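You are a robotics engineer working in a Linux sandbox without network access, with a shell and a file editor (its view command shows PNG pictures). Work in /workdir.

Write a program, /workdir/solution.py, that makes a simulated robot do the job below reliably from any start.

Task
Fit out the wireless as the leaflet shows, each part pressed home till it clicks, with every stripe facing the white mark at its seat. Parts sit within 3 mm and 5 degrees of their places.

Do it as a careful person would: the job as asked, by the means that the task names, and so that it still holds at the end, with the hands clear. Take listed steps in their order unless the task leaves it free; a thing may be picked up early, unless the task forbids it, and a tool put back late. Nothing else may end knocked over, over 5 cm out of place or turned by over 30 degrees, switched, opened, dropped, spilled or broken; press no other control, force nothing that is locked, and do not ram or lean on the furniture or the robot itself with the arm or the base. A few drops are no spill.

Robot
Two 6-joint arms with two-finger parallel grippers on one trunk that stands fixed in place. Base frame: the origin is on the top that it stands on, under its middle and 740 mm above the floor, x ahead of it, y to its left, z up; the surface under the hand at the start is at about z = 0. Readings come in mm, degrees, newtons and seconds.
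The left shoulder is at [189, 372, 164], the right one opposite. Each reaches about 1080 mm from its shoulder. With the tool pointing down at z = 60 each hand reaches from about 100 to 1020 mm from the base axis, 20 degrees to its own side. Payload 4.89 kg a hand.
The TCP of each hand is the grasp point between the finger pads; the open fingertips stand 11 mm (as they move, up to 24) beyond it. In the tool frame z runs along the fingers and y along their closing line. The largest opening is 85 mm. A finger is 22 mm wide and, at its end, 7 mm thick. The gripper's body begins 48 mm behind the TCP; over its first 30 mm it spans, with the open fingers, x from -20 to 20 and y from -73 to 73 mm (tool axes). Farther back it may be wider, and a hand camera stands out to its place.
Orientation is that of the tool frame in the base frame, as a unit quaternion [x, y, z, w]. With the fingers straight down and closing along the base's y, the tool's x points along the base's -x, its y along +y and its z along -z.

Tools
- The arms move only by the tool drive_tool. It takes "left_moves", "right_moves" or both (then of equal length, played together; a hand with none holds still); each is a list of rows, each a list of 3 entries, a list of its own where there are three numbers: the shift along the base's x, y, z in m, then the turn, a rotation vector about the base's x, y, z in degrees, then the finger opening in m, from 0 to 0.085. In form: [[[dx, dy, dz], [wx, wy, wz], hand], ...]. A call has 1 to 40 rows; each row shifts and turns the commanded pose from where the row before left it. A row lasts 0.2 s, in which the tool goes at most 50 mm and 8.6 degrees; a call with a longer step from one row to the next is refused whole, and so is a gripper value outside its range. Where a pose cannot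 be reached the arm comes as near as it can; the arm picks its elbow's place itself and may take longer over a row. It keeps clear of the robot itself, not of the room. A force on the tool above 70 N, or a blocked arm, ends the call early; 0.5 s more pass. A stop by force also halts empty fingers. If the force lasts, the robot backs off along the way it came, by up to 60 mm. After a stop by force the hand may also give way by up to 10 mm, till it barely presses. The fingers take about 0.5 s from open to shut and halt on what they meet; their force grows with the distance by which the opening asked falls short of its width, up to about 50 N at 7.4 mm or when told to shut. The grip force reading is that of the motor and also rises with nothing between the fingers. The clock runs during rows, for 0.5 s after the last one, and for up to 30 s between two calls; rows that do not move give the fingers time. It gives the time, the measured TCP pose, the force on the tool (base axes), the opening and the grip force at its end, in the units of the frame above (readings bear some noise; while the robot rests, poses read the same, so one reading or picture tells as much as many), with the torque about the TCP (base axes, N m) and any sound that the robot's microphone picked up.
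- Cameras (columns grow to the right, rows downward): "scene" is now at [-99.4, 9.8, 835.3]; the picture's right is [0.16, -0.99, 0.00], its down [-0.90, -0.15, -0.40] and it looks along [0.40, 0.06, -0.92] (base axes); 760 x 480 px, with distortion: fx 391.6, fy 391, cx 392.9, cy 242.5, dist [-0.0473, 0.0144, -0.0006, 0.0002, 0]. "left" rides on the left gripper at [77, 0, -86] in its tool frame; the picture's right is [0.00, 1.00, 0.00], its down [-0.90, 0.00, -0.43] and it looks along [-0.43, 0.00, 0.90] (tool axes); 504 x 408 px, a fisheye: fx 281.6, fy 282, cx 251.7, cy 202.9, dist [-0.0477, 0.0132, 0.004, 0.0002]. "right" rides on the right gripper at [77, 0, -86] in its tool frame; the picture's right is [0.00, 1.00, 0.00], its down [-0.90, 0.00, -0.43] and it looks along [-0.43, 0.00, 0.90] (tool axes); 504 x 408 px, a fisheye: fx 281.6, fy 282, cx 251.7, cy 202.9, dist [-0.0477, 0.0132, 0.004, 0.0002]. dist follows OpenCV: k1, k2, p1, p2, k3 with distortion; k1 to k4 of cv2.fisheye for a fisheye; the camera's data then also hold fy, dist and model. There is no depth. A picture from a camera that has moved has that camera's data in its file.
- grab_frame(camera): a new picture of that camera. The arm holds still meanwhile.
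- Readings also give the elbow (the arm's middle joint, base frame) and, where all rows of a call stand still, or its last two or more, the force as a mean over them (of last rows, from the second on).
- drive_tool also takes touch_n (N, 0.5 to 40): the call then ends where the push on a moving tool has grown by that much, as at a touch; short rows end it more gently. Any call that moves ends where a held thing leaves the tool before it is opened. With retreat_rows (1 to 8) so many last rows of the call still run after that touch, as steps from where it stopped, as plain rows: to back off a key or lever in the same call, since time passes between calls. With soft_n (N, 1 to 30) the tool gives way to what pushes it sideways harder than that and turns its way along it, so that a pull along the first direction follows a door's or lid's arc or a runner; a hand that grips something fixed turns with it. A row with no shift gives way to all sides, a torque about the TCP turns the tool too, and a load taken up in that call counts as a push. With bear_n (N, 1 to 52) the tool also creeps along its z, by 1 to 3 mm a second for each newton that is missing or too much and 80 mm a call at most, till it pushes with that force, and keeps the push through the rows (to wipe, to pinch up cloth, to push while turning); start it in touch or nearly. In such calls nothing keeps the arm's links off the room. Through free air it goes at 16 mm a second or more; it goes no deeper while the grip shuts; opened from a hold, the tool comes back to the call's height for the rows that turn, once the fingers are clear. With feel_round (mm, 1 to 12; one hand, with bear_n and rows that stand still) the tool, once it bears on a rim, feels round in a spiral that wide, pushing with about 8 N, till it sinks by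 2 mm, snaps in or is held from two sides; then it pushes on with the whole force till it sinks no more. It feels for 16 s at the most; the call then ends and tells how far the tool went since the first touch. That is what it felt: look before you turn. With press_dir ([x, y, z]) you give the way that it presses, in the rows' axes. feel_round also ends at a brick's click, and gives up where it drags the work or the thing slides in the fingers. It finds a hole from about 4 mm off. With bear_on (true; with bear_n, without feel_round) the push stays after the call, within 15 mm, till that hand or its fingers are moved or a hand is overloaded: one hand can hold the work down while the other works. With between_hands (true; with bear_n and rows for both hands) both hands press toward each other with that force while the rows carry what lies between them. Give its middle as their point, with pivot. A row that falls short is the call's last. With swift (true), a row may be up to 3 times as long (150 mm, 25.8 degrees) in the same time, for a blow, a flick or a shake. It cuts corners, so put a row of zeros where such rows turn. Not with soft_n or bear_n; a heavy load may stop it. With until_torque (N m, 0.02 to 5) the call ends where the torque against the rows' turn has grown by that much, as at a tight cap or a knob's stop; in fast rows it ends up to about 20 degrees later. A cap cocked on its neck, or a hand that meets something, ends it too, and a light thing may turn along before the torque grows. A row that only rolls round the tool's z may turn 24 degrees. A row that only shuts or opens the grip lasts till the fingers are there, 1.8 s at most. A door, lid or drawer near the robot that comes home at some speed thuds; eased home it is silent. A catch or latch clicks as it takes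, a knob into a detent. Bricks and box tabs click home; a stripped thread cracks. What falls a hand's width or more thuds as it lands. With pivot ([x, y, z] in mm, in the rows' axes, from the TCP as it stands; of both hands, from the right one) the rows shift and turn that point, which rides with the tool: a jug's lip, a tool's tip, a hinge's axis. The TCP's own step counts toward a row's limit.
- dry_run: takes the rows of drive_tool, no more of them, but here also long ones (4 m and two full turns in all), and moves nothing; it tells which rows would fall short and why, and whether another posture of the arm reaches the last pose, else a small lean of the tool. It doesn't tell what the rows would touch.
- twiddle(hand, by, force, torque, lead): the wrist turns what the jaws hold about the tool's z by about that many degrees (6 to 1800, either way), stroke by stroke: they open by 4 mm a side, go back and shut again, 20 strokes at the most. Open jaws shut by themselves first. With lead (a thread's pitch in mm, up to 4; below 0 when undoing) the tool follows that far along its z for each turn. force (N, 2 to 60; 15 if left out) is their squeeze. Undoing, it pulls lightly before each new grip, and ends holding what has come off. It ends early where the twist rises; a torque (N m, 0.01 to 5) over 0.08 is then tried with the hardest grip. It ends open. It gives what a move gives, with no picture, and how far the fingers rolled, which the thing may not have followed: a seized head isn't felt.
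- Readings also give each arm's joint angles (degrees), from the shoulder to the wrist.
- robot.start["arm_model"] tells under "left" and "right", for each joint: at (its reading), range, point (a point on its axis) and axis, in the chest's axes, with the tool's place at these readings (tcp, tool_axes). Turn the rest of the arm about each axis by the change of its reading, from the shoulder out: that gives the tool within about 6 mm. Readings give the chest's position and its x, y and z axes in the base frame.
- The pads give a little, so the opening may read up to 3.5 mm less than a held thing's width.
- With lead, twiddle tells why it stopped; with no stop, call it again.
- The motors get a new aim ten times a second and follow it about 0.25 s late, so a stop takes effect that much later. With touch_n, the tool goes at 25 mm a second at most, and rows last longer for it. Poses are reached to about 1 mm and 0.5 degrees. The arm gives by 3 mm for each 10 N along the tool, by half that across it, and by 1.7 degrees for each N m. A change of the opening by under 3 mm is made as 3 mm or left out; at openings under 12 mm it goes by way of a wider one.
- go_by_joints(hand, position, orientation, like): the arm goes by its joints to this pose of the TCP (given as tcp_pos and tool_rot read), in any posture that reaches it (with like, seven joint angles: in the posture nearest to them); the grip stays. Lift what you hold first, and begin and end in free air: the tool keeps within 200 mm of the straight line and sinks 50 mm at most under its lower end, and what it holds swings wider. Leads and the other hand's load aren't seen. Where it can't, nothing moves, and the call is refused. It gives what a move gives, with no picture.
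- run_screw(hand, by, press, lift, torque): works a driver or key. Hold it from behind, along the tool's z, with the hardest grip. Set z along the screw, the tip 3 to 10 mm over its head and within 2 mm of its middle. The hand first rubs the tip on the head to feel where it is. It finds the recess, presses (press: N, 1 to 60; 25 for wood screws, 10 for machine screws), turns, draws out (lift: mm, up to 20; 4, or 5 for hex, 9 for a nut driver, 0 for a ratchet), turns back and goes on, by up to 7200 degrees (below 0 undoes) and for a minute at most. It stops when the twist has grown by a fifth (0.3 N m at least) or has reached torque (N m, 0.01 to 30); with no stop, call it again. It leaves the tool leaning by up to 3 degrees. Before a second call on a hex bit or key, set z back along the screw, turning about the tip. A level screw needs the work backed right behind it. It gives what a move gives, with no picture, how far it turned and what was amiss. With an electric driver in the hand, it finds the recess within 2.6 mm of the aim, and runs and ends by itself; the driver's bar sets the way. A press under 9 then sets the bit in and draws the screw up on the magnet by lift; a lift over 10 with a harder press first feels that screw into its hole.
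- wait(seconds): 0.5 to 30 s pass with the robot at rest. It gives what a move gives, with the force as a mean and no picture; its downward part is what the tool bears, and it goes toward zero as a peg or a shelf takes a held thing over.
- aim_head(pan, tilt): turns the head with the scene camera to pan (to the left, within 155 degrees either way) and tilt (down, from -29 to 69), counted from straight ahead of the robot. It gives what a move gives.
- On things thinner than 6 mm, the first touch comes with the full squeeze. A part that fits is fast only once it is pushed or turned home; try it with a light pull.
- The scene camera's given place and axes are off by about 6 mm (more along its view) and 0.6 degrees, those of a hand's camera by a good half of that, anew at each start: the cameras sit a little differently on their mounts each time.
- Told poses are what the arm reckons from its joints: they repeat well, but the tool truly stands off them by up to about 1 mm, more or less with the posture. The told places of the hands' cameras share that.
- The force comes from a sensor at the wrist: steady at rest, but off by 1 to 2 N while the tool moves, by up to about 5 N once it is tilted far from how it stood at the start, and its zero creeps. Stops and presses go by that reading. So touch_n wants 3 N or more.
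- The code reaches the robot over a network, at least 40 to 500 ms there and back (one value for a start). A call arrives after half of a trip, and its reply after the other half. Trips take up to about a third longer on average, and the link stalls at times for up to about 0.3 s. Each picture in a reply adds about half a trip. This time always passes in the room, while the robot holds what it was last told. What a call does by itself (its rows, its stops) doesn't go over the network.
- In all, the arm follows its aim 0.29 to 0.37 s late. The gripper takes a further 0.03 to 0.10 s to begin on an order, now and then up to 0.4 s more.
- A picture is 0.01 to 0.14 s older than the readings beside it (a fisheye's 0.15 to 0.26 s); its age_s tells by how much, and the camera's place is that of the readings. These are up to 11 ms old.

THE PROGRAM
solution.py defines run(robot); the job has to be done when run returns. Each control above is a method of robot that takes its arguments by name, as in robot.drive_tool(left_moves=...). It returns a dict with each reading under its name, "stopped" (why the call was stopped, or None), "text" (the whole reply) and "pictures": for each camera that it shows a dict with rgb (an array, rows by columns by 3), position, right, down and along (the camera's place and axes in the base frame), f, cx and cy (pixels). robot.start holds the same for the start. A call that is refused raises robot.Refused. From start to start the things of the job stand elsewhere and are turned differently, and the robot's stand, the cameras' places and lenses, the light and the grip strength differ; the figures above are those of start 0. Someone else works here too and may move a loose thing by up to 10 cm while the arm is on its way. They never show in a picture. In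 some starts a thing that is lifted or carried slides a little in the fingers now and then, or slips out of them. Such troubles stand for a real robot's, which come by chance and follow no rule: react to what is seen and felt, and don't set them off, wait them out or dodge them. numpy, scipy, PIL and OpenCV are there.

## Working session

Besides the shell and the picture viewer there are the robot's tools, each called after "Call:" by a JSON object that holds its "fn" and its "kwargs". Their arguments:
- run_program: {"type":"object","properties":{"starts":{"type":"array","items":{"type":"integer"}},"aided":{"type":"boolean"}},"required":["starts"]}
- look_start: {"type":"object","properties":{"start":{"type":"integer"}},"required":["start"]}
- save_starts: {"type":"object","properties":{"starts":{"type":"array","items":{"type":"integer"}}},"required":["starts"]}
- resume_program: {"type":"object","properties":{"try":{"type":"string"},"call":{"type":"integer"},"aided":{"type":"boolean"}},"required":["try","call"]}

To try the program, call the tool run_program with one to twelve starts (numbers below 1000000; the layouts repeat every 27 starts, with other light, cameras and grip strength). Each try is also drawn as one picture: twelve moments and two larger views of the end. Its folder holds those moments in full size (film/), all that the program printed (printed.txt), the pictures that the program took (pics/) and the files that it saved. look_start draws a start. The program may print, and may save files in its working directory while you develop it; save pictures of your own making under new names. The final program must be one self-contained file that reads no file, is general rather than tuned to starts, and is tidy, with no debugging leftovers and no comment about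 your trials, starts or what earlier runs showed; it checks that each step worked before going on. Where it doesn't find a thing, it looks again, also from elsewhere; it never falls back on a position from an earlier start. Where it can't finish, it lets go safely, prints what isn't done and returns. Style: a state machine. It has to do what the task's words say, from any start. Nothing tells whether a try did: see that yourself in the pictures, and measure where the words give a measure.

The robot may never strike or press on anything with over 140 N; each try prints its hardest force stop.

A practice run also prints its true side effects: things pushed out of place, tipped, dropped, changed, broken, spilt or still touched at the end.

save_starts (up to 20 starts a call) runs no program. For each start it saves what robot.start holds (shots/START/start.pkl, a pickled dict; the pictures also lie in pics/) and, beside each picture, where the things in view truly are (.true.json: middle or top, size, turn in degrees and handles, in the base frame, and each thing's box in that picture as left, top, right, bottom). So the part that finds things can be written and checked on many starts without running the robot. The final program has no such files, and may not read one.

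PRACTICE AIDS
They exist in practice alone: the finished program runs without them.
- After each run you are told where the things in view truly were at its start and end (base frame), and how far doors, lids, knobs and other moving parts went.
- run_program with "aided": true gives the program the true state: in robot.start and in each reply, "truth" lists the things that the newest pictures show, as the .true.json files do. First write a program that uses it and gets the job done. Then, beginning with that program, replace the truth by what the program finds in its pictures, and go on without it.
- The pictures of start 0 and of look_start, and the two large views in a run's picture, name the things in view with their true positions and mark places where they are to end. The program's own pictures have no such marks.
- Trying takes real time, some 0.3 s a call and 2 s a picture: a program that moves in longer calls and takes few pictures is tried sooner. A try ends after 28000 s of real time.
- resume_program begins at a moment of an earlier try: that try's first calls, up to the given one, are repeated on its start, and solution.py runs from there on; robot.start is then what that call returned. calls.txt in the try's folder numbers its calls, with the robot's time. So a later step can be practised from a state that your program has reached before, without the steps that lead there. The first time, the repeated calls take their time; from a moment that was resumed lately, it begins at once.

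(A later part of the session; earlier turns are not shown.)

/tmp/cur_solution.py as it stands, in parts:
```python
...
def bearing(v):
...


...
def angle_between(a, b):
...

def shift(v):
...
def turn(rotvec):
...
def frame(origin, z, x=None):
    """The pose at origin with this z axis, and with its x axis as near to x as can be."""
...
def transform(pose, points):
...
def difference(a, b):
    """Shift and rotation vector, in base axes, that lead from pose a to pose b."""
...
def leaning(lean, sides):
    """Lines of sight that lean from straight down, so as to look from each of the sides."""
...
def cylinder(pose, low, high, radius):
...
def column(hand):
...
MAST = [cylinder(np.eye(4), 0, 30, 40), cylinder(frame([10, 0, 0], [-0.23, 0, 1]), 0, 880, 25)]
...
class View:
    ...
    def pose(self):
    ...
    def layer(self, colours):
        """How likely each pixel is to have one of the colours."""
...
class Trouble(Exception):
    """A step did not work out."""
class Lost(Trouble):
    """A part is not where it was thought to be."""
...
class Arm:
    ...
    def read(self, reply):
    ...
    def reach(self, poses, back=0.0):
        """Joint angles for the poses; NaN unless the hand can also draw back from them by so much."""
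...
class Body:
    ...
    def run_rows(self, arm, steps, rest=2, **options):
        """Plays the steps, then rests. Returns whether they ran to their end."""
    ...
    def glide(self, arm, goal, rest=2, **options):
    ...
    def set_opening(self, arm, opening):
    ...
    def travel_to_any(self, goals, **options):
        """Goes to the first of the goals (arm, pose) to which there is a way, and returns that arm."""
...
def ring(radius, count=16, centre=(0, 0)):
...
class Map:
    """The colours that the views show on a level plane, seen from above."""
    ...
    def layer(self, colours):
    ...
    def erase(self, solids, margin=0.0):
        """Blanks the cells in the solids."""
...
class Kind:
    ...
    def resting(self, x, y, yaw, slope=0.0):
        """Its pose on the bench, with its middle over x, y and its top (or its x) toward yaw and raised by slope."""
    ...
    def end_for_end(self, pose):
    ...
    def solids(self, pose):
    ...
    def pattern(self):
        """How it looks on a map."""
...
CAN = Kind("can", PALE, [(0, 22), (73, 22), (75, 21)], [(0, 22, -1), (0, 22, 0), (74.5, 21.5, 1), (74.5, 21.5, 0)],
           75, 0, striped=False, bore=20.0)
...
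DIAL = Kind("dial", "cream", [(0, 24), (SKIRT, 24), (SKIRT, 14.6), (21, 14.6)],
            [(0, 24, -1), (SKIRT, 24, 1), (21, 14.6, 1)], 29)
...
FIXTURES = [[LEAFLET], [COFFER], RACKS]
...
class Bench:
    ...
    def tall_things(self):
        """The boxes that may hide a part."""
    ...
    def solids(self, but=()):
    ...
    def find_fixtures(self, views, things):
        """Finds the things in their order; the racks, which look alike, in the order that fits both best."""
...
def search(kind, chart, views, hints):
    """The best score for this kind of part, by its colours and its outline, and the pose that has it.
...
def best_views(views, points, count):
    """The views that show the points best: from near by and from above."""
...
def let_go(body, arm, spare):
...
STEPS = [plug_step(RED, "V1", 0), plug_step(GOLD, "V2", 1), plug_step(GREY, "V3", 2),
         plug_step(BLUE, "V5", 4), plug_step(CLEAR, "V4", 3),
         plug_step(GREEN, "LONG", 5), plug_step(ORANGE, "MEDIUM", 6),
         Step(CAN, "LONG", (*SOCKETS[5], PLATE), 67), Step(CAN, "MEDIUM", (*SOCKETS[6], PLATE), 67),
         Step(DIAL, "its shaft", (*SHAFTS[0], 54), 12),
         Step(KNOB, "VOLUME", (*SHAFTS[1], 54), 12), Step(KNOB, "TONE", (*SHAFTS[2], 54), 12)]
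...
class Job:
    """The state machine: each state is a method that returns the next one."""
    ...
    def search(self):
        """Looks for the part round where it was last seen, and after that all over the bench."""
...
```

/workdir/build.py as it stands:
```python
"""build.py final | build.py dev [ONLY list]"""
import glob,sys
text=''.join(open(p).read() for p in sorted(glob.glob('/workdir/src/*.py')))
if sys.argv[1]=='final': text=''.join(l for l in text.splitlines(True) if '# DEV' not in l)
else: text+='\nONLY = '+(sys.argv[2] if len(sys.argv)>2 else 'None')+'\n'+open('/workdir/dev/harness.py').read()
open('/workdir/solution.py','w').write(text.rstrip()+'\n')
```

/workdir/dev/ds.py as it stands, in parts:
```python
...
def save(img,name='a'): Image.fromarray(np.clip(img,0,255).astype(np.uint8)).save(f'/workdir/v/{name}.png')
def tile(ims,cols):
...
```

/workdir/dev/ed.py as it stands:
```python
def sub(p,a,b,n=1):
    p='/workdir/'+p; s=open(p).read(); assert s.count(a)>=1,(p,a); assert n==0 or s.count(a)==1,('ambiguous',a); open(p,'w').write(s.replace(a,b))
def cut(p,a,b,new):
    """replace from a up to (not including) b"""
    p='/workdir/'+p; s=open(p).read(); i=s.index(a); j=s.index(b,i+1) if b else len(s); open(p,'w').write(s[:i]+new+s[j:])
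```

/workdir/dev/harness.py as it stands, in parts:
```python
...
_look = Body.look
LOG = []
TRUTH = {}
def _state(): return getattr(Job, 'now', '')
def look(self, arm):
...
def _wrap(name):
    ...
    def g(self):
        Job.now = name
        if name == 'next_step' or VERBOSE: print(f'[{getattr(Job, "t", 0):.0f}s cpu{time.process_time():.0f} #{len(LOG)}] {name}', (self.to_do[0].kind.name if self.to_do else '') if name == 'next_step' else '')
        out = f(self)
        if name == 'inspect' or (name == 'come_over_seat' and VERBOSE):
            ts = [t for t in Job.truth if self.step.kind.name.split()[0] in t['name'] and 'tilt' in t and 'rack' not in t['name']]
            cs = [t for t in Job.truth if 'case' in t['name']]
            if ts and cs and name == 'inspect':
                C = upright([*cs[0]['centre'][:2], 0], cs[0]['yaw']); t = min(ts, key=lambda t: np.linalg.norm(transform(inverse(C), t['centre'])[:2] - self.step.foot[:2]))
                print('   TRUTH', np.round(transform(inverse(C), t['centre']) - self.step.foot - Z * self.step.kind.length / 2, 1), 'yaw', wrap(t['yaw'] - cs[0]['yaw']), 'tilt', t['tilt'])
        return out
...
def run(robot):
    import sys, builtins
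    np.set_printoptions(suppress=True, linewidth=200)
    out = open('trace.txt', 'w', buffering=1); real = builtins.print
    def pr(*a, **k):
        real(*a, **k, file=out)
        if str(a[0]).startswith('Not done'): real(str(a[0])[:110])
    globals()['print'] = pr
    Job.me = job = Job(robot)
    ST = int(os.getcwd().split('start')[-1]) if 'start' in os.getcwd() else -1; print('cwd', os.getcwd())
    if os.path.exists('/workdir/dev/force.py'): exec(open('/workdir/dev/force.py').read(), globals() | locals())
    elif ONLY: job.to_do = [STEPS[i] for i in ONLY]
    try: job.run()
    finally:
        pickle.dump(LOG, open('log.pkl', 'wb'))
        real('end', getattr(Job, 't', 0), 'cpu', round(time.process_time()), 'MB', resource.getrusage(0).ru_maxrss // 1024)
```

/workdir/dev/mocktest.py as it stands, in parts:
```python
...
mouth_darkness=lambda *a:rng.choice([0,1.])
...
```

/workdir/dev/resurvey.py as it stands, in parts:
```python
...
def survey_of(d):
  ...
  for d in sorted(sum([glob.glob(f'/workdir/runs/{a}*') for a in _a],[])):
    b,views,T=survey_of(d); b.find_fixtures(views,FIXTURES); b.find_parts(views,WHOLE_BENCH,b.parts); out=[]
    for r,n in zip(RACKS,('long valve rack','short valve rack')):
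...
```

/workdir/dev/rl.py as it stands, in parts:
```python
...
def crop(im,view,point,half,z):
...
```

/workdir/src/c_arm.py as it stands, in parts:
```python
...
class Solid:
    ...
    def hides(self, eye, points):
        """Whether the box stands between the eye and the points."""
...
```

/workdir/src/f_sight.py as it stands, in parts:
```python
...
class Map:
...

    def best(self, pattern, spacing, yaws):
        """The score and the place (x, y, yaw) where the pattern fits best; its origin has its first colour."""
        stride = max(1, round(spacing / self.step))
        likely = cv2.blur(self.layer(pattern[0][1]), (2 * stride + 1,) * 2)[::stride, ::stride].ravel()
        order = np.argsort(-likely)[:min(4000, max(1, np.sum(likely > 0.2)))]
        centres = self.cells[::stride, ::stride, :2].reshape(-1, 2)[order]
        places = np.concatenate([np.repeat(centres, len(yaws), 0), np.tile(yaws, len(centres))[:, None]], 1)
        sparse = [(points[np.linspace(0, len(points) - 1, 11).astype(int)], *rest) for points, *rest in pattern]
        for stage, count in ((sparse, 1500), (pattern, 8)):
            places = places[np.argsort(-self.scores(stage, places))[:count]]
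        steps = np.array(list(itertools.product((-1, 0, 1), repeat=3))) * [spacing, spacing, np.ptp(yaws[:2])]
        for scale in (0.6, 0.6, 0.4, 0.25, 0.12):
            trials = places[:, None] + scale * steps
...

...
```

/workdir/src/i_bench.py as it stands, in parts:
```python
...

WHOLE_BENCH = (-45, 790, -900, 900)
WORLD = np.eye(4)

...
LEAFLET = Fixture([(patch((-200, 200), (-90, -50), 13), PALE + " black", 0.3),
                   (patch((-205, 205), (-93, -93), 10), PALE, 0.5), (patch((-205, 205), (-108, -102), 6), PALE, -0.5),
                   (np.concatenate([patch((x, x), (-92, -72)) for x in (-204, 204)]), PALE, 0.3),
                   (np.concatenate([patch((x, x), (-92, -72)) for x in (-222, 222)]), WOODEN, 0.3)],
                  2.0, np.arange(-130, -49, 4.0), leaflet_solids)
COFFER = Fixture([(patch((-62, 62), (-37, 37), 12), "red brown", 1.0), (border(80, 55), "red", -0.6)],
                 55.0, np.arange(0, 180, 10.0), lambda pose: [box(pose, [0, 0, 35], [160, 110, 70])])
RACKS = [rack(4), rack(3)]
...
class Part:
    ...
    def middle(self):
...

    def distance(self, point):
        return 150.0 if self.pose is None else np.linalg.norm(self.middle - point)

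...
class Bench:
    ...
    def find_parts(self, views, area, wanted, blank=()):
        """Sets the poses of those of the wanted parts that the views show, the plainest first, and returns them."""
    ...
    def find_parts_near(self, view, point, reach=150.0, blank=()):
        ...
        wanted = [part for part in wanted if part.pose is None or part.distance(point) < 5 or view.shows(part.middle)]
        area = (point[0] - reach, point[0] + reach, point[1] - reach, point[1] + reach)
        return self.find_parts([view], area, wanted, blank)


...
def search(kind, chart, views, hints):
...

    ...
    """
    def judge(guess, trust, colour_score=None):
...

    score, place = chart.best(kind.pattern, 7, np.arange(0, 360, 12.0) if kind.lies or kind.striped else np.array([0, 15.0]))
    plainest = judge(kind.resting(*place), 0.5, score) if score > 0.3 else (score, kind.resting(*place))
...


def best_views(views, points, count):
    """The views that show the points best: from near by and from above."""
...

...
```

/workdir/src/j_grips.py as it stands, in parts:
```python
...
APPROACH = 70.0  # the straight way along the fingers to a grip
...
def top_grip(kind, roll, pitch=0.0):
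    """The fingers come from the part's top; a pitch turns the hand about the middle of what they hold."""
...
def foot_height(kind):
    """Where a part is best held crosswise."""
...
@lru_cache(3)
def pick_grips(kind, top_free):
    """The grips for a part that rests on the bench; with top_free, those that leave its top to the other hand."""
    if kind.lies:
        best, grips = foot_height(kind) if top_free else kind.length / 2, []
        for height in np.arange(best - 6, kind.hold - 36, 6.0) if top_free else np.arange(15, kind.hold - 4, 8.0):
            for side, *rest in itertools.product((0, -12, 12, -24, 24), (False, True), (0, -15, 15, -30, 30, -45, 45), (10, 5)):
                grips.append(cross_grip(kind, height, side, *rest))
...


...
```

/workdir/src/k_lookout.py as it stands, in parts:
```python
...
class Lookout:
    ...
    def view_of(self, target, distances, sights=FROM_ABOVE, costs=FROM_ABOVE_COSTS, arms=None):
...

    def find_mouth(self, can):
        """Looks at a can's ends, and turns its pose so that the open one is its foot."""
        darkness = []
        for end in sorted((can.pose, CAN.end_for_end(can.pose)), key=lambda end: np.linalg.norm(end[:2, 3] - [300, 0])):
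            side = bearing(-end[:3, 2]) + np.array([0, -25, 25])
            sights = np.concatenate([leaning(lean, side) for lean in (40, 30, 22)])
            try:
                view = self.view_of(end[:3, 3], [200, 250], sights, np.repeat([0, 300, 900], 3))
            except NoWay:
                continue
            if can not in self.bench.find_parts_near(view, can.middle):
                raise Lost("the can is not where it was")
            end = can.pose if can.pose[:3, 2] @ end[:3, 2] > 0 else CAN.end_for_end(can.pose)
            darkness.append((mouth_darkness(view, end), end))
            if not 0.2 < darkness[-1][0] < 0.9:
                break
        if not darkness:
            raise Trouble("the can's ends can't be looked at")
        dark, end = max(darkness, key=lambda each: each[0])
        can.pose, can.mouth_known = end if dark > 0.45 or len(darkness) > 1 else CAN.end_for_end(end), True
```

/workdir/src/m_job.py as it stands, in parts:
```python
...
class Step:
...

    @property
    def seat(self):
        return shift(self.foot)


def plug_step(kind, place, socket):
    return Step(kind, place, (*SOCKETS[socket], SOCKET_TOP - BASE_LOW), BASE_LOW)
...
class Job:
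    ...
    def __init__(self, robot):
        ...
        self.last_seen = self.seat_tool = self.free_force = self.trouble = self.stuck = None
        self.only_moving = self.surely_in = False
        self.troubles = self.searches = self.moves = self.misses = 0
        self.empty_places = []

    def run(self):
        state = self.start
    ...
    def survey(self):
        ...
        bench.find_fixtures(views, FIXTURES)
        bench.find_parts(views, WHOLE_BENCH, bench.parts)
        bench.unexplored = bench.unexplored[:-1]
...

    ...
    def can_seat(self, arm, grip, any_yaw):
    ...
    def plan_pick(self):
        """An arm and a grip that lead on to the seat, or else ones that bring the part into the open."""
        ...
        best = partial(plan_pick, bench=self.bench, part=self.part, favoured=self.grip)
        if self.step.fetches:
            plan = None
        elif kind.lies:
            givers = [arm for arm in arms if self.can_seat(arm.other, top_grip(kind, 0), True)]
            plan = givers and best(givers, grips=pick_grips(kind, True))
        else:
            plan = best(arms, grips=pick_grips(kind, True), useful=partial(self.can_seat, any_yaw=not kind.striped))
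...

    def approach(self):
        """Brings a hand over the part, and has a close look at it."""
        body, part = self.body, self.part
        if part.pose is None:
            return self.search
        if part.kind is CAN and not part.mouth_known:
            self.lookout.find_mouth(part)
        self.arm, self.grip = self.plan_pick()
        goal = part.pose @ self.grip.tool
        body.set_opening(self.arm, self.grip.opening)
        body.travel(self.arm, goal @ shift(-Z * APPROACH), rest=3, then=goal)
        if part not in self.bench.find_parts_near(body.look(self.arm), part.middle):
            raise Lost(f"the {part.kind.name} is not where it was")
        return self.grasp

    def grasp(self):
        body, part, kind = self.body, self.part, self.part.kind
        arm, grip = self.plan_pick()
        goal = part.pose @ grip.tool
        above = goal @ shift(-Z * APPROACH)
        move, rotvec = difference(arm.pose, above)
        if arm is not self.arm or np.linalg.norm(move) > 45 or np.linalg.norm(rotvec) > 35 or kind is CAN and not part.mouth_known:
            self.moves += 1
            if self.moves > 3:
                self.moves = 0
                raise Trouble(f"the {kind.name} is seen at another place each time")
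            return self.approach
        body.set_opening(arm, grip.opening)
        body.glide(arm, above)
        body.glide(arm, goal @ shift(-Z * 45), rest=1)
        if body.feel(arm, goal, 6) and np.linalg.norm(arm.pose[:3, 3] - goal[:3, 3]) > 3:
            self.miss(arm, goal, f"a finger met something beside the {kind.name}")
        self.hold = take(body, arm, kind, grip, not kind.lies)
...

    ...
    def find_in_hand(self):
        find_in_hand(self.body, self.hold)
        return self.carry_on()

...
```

View /workdir/v/a.png

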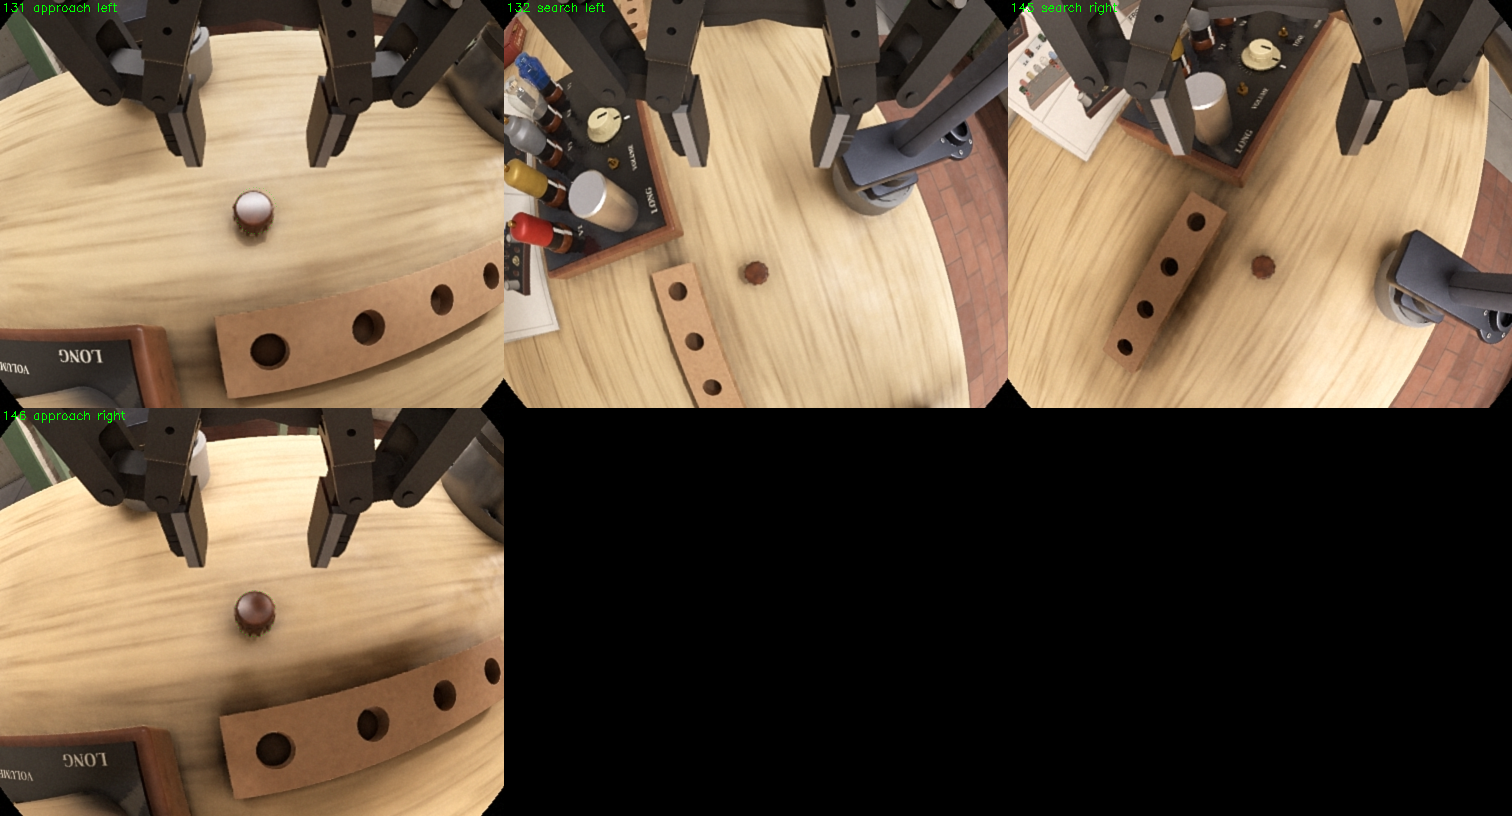

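```bash
cd /workdir && cat > /tmp/e7.py <<'EOF'
exec(open('/workdir/dev/ed.py').read())
J='src/m_job.py'; B='src/i_bench.py'; K='src/k_lookout.py'; G='src/j_grips.py'; H='src/l_hands.py'
sub(B,'WHOLE_BENCH = (-45, 790, -900, 900)\n','WHOLE_BENCH, WITHIN_REACH = (-45, 790, -900, 900), (-45, 700, -900, 900)\n')
sub(J,'bench.find_parts(views, WHOLE_BENCH,','bench.find_parts(views, WITHIN_REACH,',0)
sub('dev/resurvey.py','b.find_parts(views,WHOLE_BENCH','b.find_parts(views,WITHIN_REACH')
sub(B,'''        area = (point[0] - reach, point[0] + reach, point[1] - reach, point[1] + reach)
''','''        area = (point[0] - reach, min(point[0] + reach, WITHIN_REACH[1]), point[1] - reach, point[1] + reach)
''')
cut(K,'    def find_mouth(',None,'''    def find_mouth(self, can):
        """Looks at a can's ends, if that can be done, and turns its pose so that the open one is its foot."""
        darkness, things = [], self.bench.things(but=[can])
        ends = sorted((can.pose, CAN.end_for_end(can.pose)), key=lambda end: np.linalg.norm(end[:2, 3] - [300, 0]))
        for end in ends:
            side = bearing(-end[:3, 2]) + np.array([0, -25, 25])
            sights = np.concatenate([leaning(lean, side) for lean in (40, 30, 22)])
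            disc = transform(end, np.insert(ring(14, 6), 2, 0, 1))
            hidden = [any(thing.hides(end[:3, 3] - 250 * sight, disc).any() for thing in things) for sight in sights]
            costs = np.where(hidden, np.inf, np.repeat([0, 300, 900], 3))
            try:
                view = self.view_of(end[:3, 3], [200, 250], sights, costs)
            except NoWay:
                continue
            before = can.middle
            if can not in self.bench.find_parts_near(view, before) or can.distance(before) > 25:
                return
            end = can.pose if can.pose[:3, 2] @ end[:3, 2] > 0 else CAN.end_for_end(can.pose)
            darkness.append((mouth_darkness(view, end), end))
            if not 0.2 < darkness[-1][0] < 0.9:
                break
        if darkness:
            dark, end = max(darkness, key=lambda each: each[0])
            can.pose, can.mouth_known = end if dark > 0.45 or len(darkness) > 1 else CAN.end_for_end(end), True
''')
sub(J,'''        if self.step.fetches:
            plan = None
        elif kind.lies:
            givers = [arm for arm in arms if self.can_seat(arm.other, top_grip(kind, 0), True)]
            plan = givers and best(givers, grips=pick_grips(kind, True))
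''','''        if self.step.fetches or self.part.mouth_unknown:
            plan = None
        elif kind.lies:
            givers = [arm for arm in arms if self.can_seat(arm.other, top_grip(kind, 0), True)]
            plan = givers and best(givers, grips=pick_grips(kind, True, self.has_swung))
''')
sub(B,'''    def distance(self, point):
        return 150.0''','''    @property
    def mouth_unknown(self):
        return self.kind is CAN and not self.mouth_known

    def distance(self, point):
        return 150.0''')
cut(J,'    def approach(self):','        body.set_opening(arm, grip.opening)\n        body.glide(arm, above)','''    def approach(self):
        """Brings a hand over the part, and has a close look at it; in case of a glare, also from elsewhere."""
        body, bench, part = self.body, self.bench, self.part
        if part.pose is None:
            return self.search
        if part.mouth_unknown and not self.step.fetches:
            self.lookout.find_mouth(part)
        self.arm, self.grip = self.plan_pick()
        goal = part.pose @ self.grip.tool
        go_over = partial(body.travel, self.arm, goal @ shift(-Z * APPROACH), rest=3, then=goal)
        body.set_opening(self.arm, self.grip.opening)
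        go_over()
        if part not in bench.find_parts_near(body.look(self.arm), part.middle):
            if part not in bench.find_parts_near(self.lookout.view_of(part.middle, [280]), part.middle):
                raise Lost(f"the {part.kind.name} is not where it was")
            go_over()
        return self.grasp

    def grasp(self):
        body, part, kind = self.body, self.part, self.part.kind
        was_only_moving = self.only_moving
        arm, grip = self.plan_pick()
        goal = part.pose @ grip.tool
        above = goal @ shift(-Z * APPROACH)
        move, rotvec = np.linalg.norm(difference(arm.pose, above), axis=1)
        if arm is not self.arm or move > 45 or rotvec > 35 or self.only_moving > was_only_moving:
            self.moves += 1
            if self.moves > 3:
                self.moves = 0
                raise Trouble(f"the {kind.name} is seen at another place each time")
            return self.approach
''')
sub(J,'''        self.only_moving = self.surely_in = False
''','''        self.only_moving = self.surely_in = self.has_swung = False
''')
sub(J,'''        self.empty_places = []
        for arm in self.body.arms:
            arm.shunned, arm.caution''','''        self.empty_places, self.has_swung = [], False
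        for arm in self.body.arms:
            arm.shunned, arm.caution''')
sub(J,'''        find_in_hand(self.body, self.hold)
        return''','''        axis = self.hold.pose[:3, 2]
        find_in_hand(self.body, self.hold)
        self.has_swung |= angle_between(self.hold.pose[:3, 2], axis) > 20
        return''')
sub(G,'''def pick_grips(kind, top_free):
    """The grips for a part that rests on the bench; with top_free, those that leave its top to the other hand."""
    if kind.lies:
        best, grips = foot_height(kind) if top_free else kind.length / 2, []
        for height in np.arange(best - 6, kind.hold - 36, 6.0) if top_free else np.arange(15, kind.hold - 4, 8.0):
''','''def pick_grips(kind, top_free, balanced=False):
    """The grips for a part that rests on the bench; with top_free, those that leave its top to the other hand.

    They favour its foot; without top_free, or if balanced, its middle.
    """
    if kind.lies:
        best, grips = foot_height(kind) if top_free and not balanced else kind.length / 2, []
        for height in np.arange(foot_height(kind) - 6, kind.hold - 36, 6) if top_free else np.arange(15, kind.hold - 4, 8):
''')
sub('dev/harness.py','''        out = f(self)
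''','''        if name == 'recover':
            b = self.bench
            SNAPS.append(dict(n=len(LOG), case=b.case, room=(b.right, b.left, b.back), fixtures=[b.fixtures.get(t) for t in (LEAFLET, COFFER, *RACKS)],
                              parts=[(p.kind.name, p.pose, p.seat, p.mouth_known) for p in b.parts], part=self.part and b.parts.index(self.part), why=str(self.trouble),
                              arms=[(a.pose, a.q, a.width, a.opening, a.load, list(a.shunned), a.caution, a.stop) for a in self.body.arms],
                              hold=self.hold and (self.hold.arm.hand, self.hold.pose, self.hold.width, self.hold.from_top)))
        out = f(self)
''')
sub('dev/harness.py','LOG = []\n','LOG, SNAPS = [], []\n')
sub('dev/harness.py',"pickle.dump(LOG, open('log.pkl', 'wb'))\n","pickle.dump(LOG, open('log.pkl', 'wb')); pickle.dump(SNAPS, open('snaps.pkl', 'wb'))\n")
EOF
python3 /tmp/e7.py && python3 build.py dev && { (python3 dev/resurvey.py 023 | sed 's/np.float64//g' > /tmp/resurvey.txt 2>&1 &) ; timeout 500 python3 dev/mocktest.py "[21,23,5,17]" 3 | cut -c1-400; cat /tmp/resurvey.txt; }; grep -n "def hides" -A14 src/c_arm.py
```

```text
21 t864 cpu29 [] ['gold valve:pass_back', 'can:pass_to_top:the can is not plainly seen in the hand']
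23 t782 cpu25 [] []
5 t798 cpu25 [] ['gold valve:lay_down']
17 t790 cpu20 [] []
{'plan_ahead': (4, 0.0, 0.0), 'next_step': (52, 0.0, 0.0), 'approach': (49, 0.6, 8.5), 'grasp': (49, 0.21, 8.4), 'pass_to_top': (38, 0.26, 18.8), 'measure': (37, 0.3, 17.0), 'come_over_seat': (49, 0.47, 7.9), 'lower': (48, 0.0, 2.0), 'press': (48, 0.0, 4.2), 'inspect': (48, 0.18, 5.1), 'pass_back': (1, 0.55, 16.2), 'find_in_hand': (6, 0.96, 16.7), 'recover': (1, 0.0, 1.2), 'finish': (4, 0.0, 0.0),
023_start45 [(1.47), (1.48), (1.26)] []
023_start46 [(1.3), (1.45), (1.28)] []
023_start47 [(1.31), (1.48), (1.45)] []
023_start48 [(1.33), (1.43), (1.1)] []
023_start49 [(1.16), (1.47), (1.34)] ['can [-24. 504.] off 364 score 0.78']
023_start50 [(1.32), (1.46), (1.22)] []
023_start51 [(0.9), (1.46), (1.44)] ['dial [ 423. -112.] off 16 score 0.90']
023_start52 [(1.37), (1.48), (1.21)] []
159:    def hides(self, eye, points):
160-        """Whether the box stands between the eye and the points."""
161-        start = (points - self.pose[:3, 3]) @ self.pose[:3, :3]
162-        way = (eye - points) @ self.pose[:3, :3] + 1e-9
163-        middle, spread = -start / way, np.abs(self.half / way)
164-        enter, leave = (middle - spread).max(-1), (middle + spread).min(-1)
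165-        return (enter < leave) & (leave > 0) & (enter < 1)
166-
167-
168-def box(pose, centre, size):
169-    return Solid(pose @ shift(centre), tuple(np.array(size) / 2))
170-
171-
172-def cylinder(pose, low, high, radius):
173-    return Solid(pose @ shift(Z * (low + high) / 2), (radius, radius, (high - low) / 2), True)
```

```bash
cd /workdir && cat > /tmp/m4.py <<'EOF'
__name__='x'
exec(open('/workdir/dev/resurvey.py').read())
ims=[]
for run,kind,pt,yaw in(('023_start49',CAN,(81,156),33),('023_start48',CAN,(134,138),90),('023_start51',DIAL,(433,-125),-95)):
    b,views,T=survey_of('/workdir/runs/'+run); b.find_fixtures(views,FIXTURES)
    chart=Map(views,18.0,(pt[0]-120,pt[0]+120,pt[1]-120,pt[1]+120),2.5,b.tall_things())
    chart.erase(b.things() + column("left") + column("right") + MAST + b.beyond)
    t=chart.tones; im=np.stack([chart.layer(kind.colour),chart.layer('wood'),chart.layer('black')],-1)
    ims.append(cv2.resize((im*255).astype(np.uint8),(300,300),interpolation=cv2.INTER_NEAREST))
    print(run,chart.best(kind.pattern,7,np.arange(0,360,12.)),search(kind,chart,views,[])[0])
    for v in best_views(views,np.array([[*pt,18.]]),3): ims.append(cv2.resize(crop(v.rgb,v,[*pt,18],60,1),(300,300)))
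save(tile(ims,4))
EOF
python3 /tmp/m4.py
```

```text
023_start49 (np.float32(0.60182756), array([ 74.41, 166.8 , 109.8 ])) 0.9614429464707008
023_start48 (np.float32(0.8125264), array([134. , 140.8, 359.4])) 1.098240690571921
023_start51 (np.float32(0.89740664), array([ 422.14, -125.  ,   89.76])) 1.0518996986475857
```

View /workdir/v/a.png

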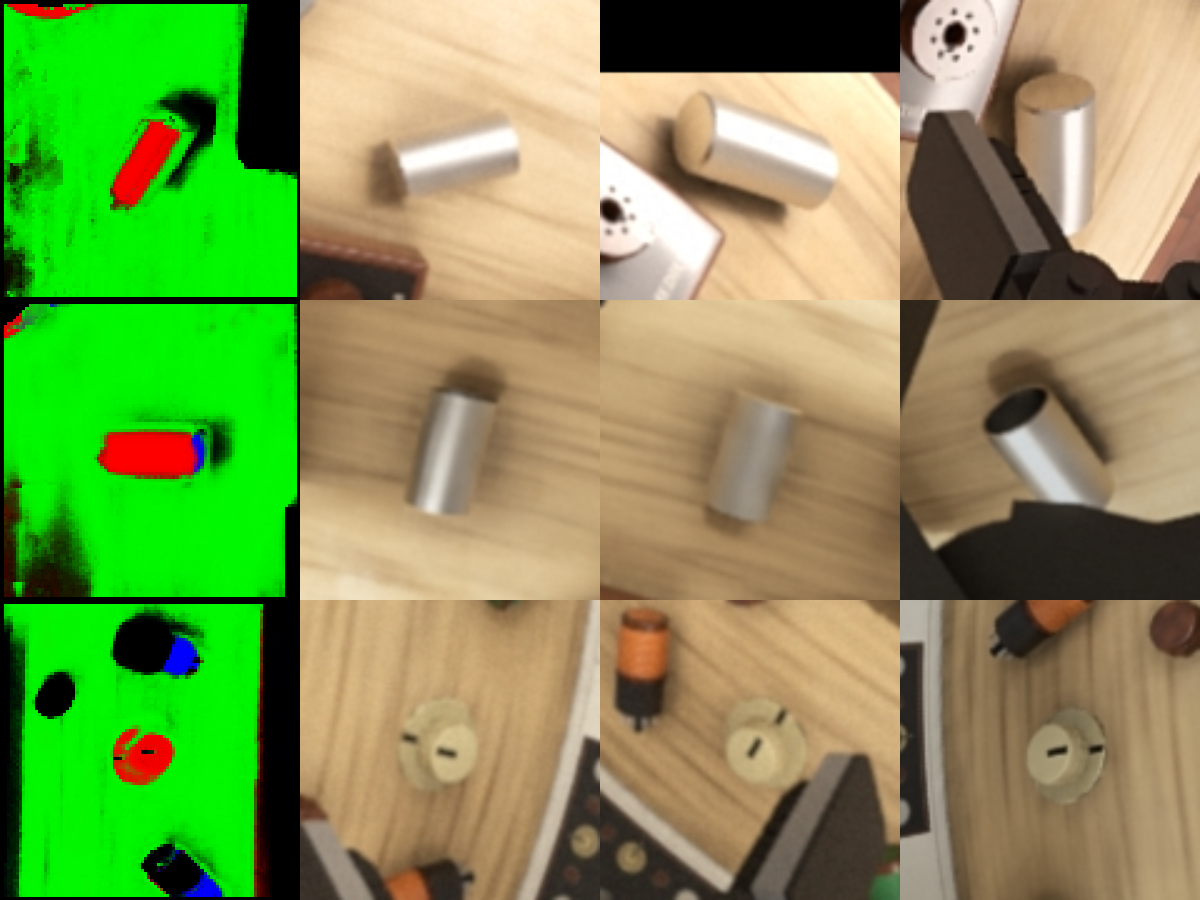

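```bash
cd /workdir && cat > /tmp/e8.py <<'EOF'
exec(open('/workdir/dev/ed.py').read())
B='src/i_bench.py'; F='src/f_sight.py'
sub(F,'''    def best(self, pattern, spacing, yaws):
        """The score and the place (x, y, yaw) where the pattern fits best; its origin has its first colour."""
        stride = max(1, round(spacing / self.step))
        likely = cv2.blur(self.layer(pattern[0][1]), (2 * stride + 1,) * 2)[::stride, ::stride].ravel()
        order = np.argsort(-likely)[:min(4000, max(1, np.sum(likely > 0.2)))]
        centres = self.cells[::stride, ::stride, :2].reshape(-1, 2)[order]
''','''    def best(self, pattern, spacing, yaws, but=()):
        """The score and the place (x, y, yaw) where the pattern fits best; its origin has its first colour."""
        stride = max(1, round(spacing / self.step))
        likely = cv2.blur(self.layer(pattern[0][1]), (2 * stride + 1,) * 2)[::stride, ::stride].ravel()
        centres = self.cells[::stride, ::stride, :2].reshape(-1, 2)
        for place in but:
            likely[np.linalg.norm(centres - place[:2], axis=1) < 45] = 0
        centres = centres[np.argsort(-likely)[:min(4000, max(1, np.sum(likely > 0.2)))]]
''')
cut(B,'    score, place = chart.best(kind.pattern, 7','def best_views','''    yaws = np.arange(0, 360, 12.0) if kind.lies or kind.striped else np.array([0, 15.0])
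    fits, tried = [judge(hint, 0.8) for hint in hints], []
    while len(tried) < 3:
        score, place = chart.best(kind.pattern, 7, yaws, but=tried)
        fits.append(judge(kind.resting(*place), 0.5, score) if score > 0.3 else (score, kind.resting(*place)))
        tried.append(place)
        if score + 0.4 < max(fit[0] for fit in fits) or score < 0.45:
            break
    return max(fits, key=lambda fit: fit[0])


''')
EOF
python3 /tmp/e8.py && python3 build.py dev && { (python3 dev/resurvey.py 023 020 | sed 's/np.float64//g' > /tmp/resurvey.txt 2>&1 &) ; time python3 dev/resurvey.py 021 022 | sed 's/np.float64//g' | grep -v '\[\]$'; cat /tmp/resurvey.txt; }
```

```text
/020_start2 [(1.64), (1.44), (1.44)] []
/020_start7 [(1.46), (1.48), (1.46)] []
023_start45 [(1.47), (1.48), (1.26)] []
023_start46 [(1.3), (1.45), (1.28)] []
023_start47 [(1.31), (1.48), (1.45)] []
023_start48 [(1.33), (1.43), (1.1)] []
023_start49 [(1.16), (1.47), (1.34)] []
023_start50 [(1.32), (1.46), (1.22)] []
023_start51 [(0.9), (1.46), (1.44)] ['dial [ 423. -112.] off 16 score 0.90']
023_start52 [(1.37), (1.48), (1.21)] []
real	1m41.234s
user	1m43.319s
sys	0m2.376s
```

```bash
cd /workdir && cat > dev/force.py <<'EOF'
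rng = np.random.default_rng(ST)
job.to_do = [STEPS[i] for i in (9, 10, 11, 7, int(rng.choice([5, 6])), int(rng.choice([0, 1])), int(rng.choice([2, 3, 4])))]
job.done = [STEPS[5], STEPS[6]]
def drop(job=job, rng=rng):
    Job.now = 'drop'
    body, hold, b = job.body, job.hold, job.bench; arm, kind = hold.arm, hold.kind
    mode = rng.choice(['tilt', 'tilt', 'case', 'flat'] if not kind.lies else ['case', 'rack', 'tilt'] if kind is CAN else ['case', 'case', 'rack', 'part'])
    goals = []
    for _ in range(60):
        pose = arm.pose.copy()
        if mode == 'tilt':
            pose = shift([*rng.uniform([220, -300], [480, 300]), 90]) @ turn(Z * rng.uniform(-180, 180)) @ frame(0 * Z, -Z) @ turn(Y * rng.choice([-1, 1]) * rng.uniform(45, 75))
            if min(s.distance(pose[:3, 3] * [1, 1, 0] + 15 * Z) for s in b.things()) < 60: continue
        elif mode == 'case': pose = b.case @ shift([*rng.uniform([-130, -70], [130, 70]), 150]) @ turn(Z * rng.uniform(-180, 180)) @ frame(0 * Z, -Z)
        elif mode == 'rack': pose = b.fixtures[RACKS[rng.integers(2)]] @ shift([*rng.uniform([-70, -35], [70, 35]), 100]) @ turn(Z * rng.uniform(-180, 180)) @ frame(0 * Z, -Z)
        elif mode == 'part':
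            p = rng.choice([p for p in b.parts if p.pose is not None]); pose = shift(p.middle * [1, 1, 0] + [*rng.uniform(-15, 15, 2), 100]) @ turn(Z * rng.uniform(-180, 180)) @ frame(0 * Z, -Z)
        q = arm.reach(pose)
        if arm.fits(q, b.solids(), 15)[0]: goals.append((arm, pose))
    if goals: body.travel_to_any(iter(goals))
    at = kind.middle(hold.place); job.hold = None; let_go(body, arm, 30); body.run_rows(arm, [], rest=8)
    name = {'can': 'screening can', 'dial': 'tuning dial', 'knob': 'fluted knob'}.get(kind.name, kind.name)
    try:
        job.lookout.view_of(at * [1, 1, 0], [330])
        ts = [t for t in Job.truth if t['name'] == name]
        t = min(ts, key=lambda t: np.linalg.norm((t['centre'] - at)[:2])); print('DROP', len(LOG) - 1, kind.name, mode, np.round(at), t['centre'], t['yaw'], t['tilt'])
        real('DROP', kind.name, mode, 'went', round(np.linalg.norm((t['centre'] - at)[:2])), 'z', t['centre'][2], 'tilt', t['tilt']) if 0 else None
        LOG[-1]['drop'] = (at, t)
        side = rng.uniform(0, 360)
        for s in (0, 120):
            job.lookout.view_of(np.array(t['centre']), [250], leaning(32, side + s + np.array([0, -25, 25, 50, -50, 180])), np.array([0, 200, 200, 600, 600, 900]))
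        b.unexplored.append(cylinder(shift(t['centre']), -40, 30, 45))
    except (ValueError, NoWay) as e: print('DROP failed', kind.name, e)
    job.part.seat = shift([0, 0, -500]); job.part.kind = kind
    return job.next_step
Job.carry_on = lambda self, drop=drop: drop
Job.finish = lambda self: None
Job.plan_ahead = lambda self: self.next_step
EOF
python3 build.py dev && echo ok
```

```text
ok
```

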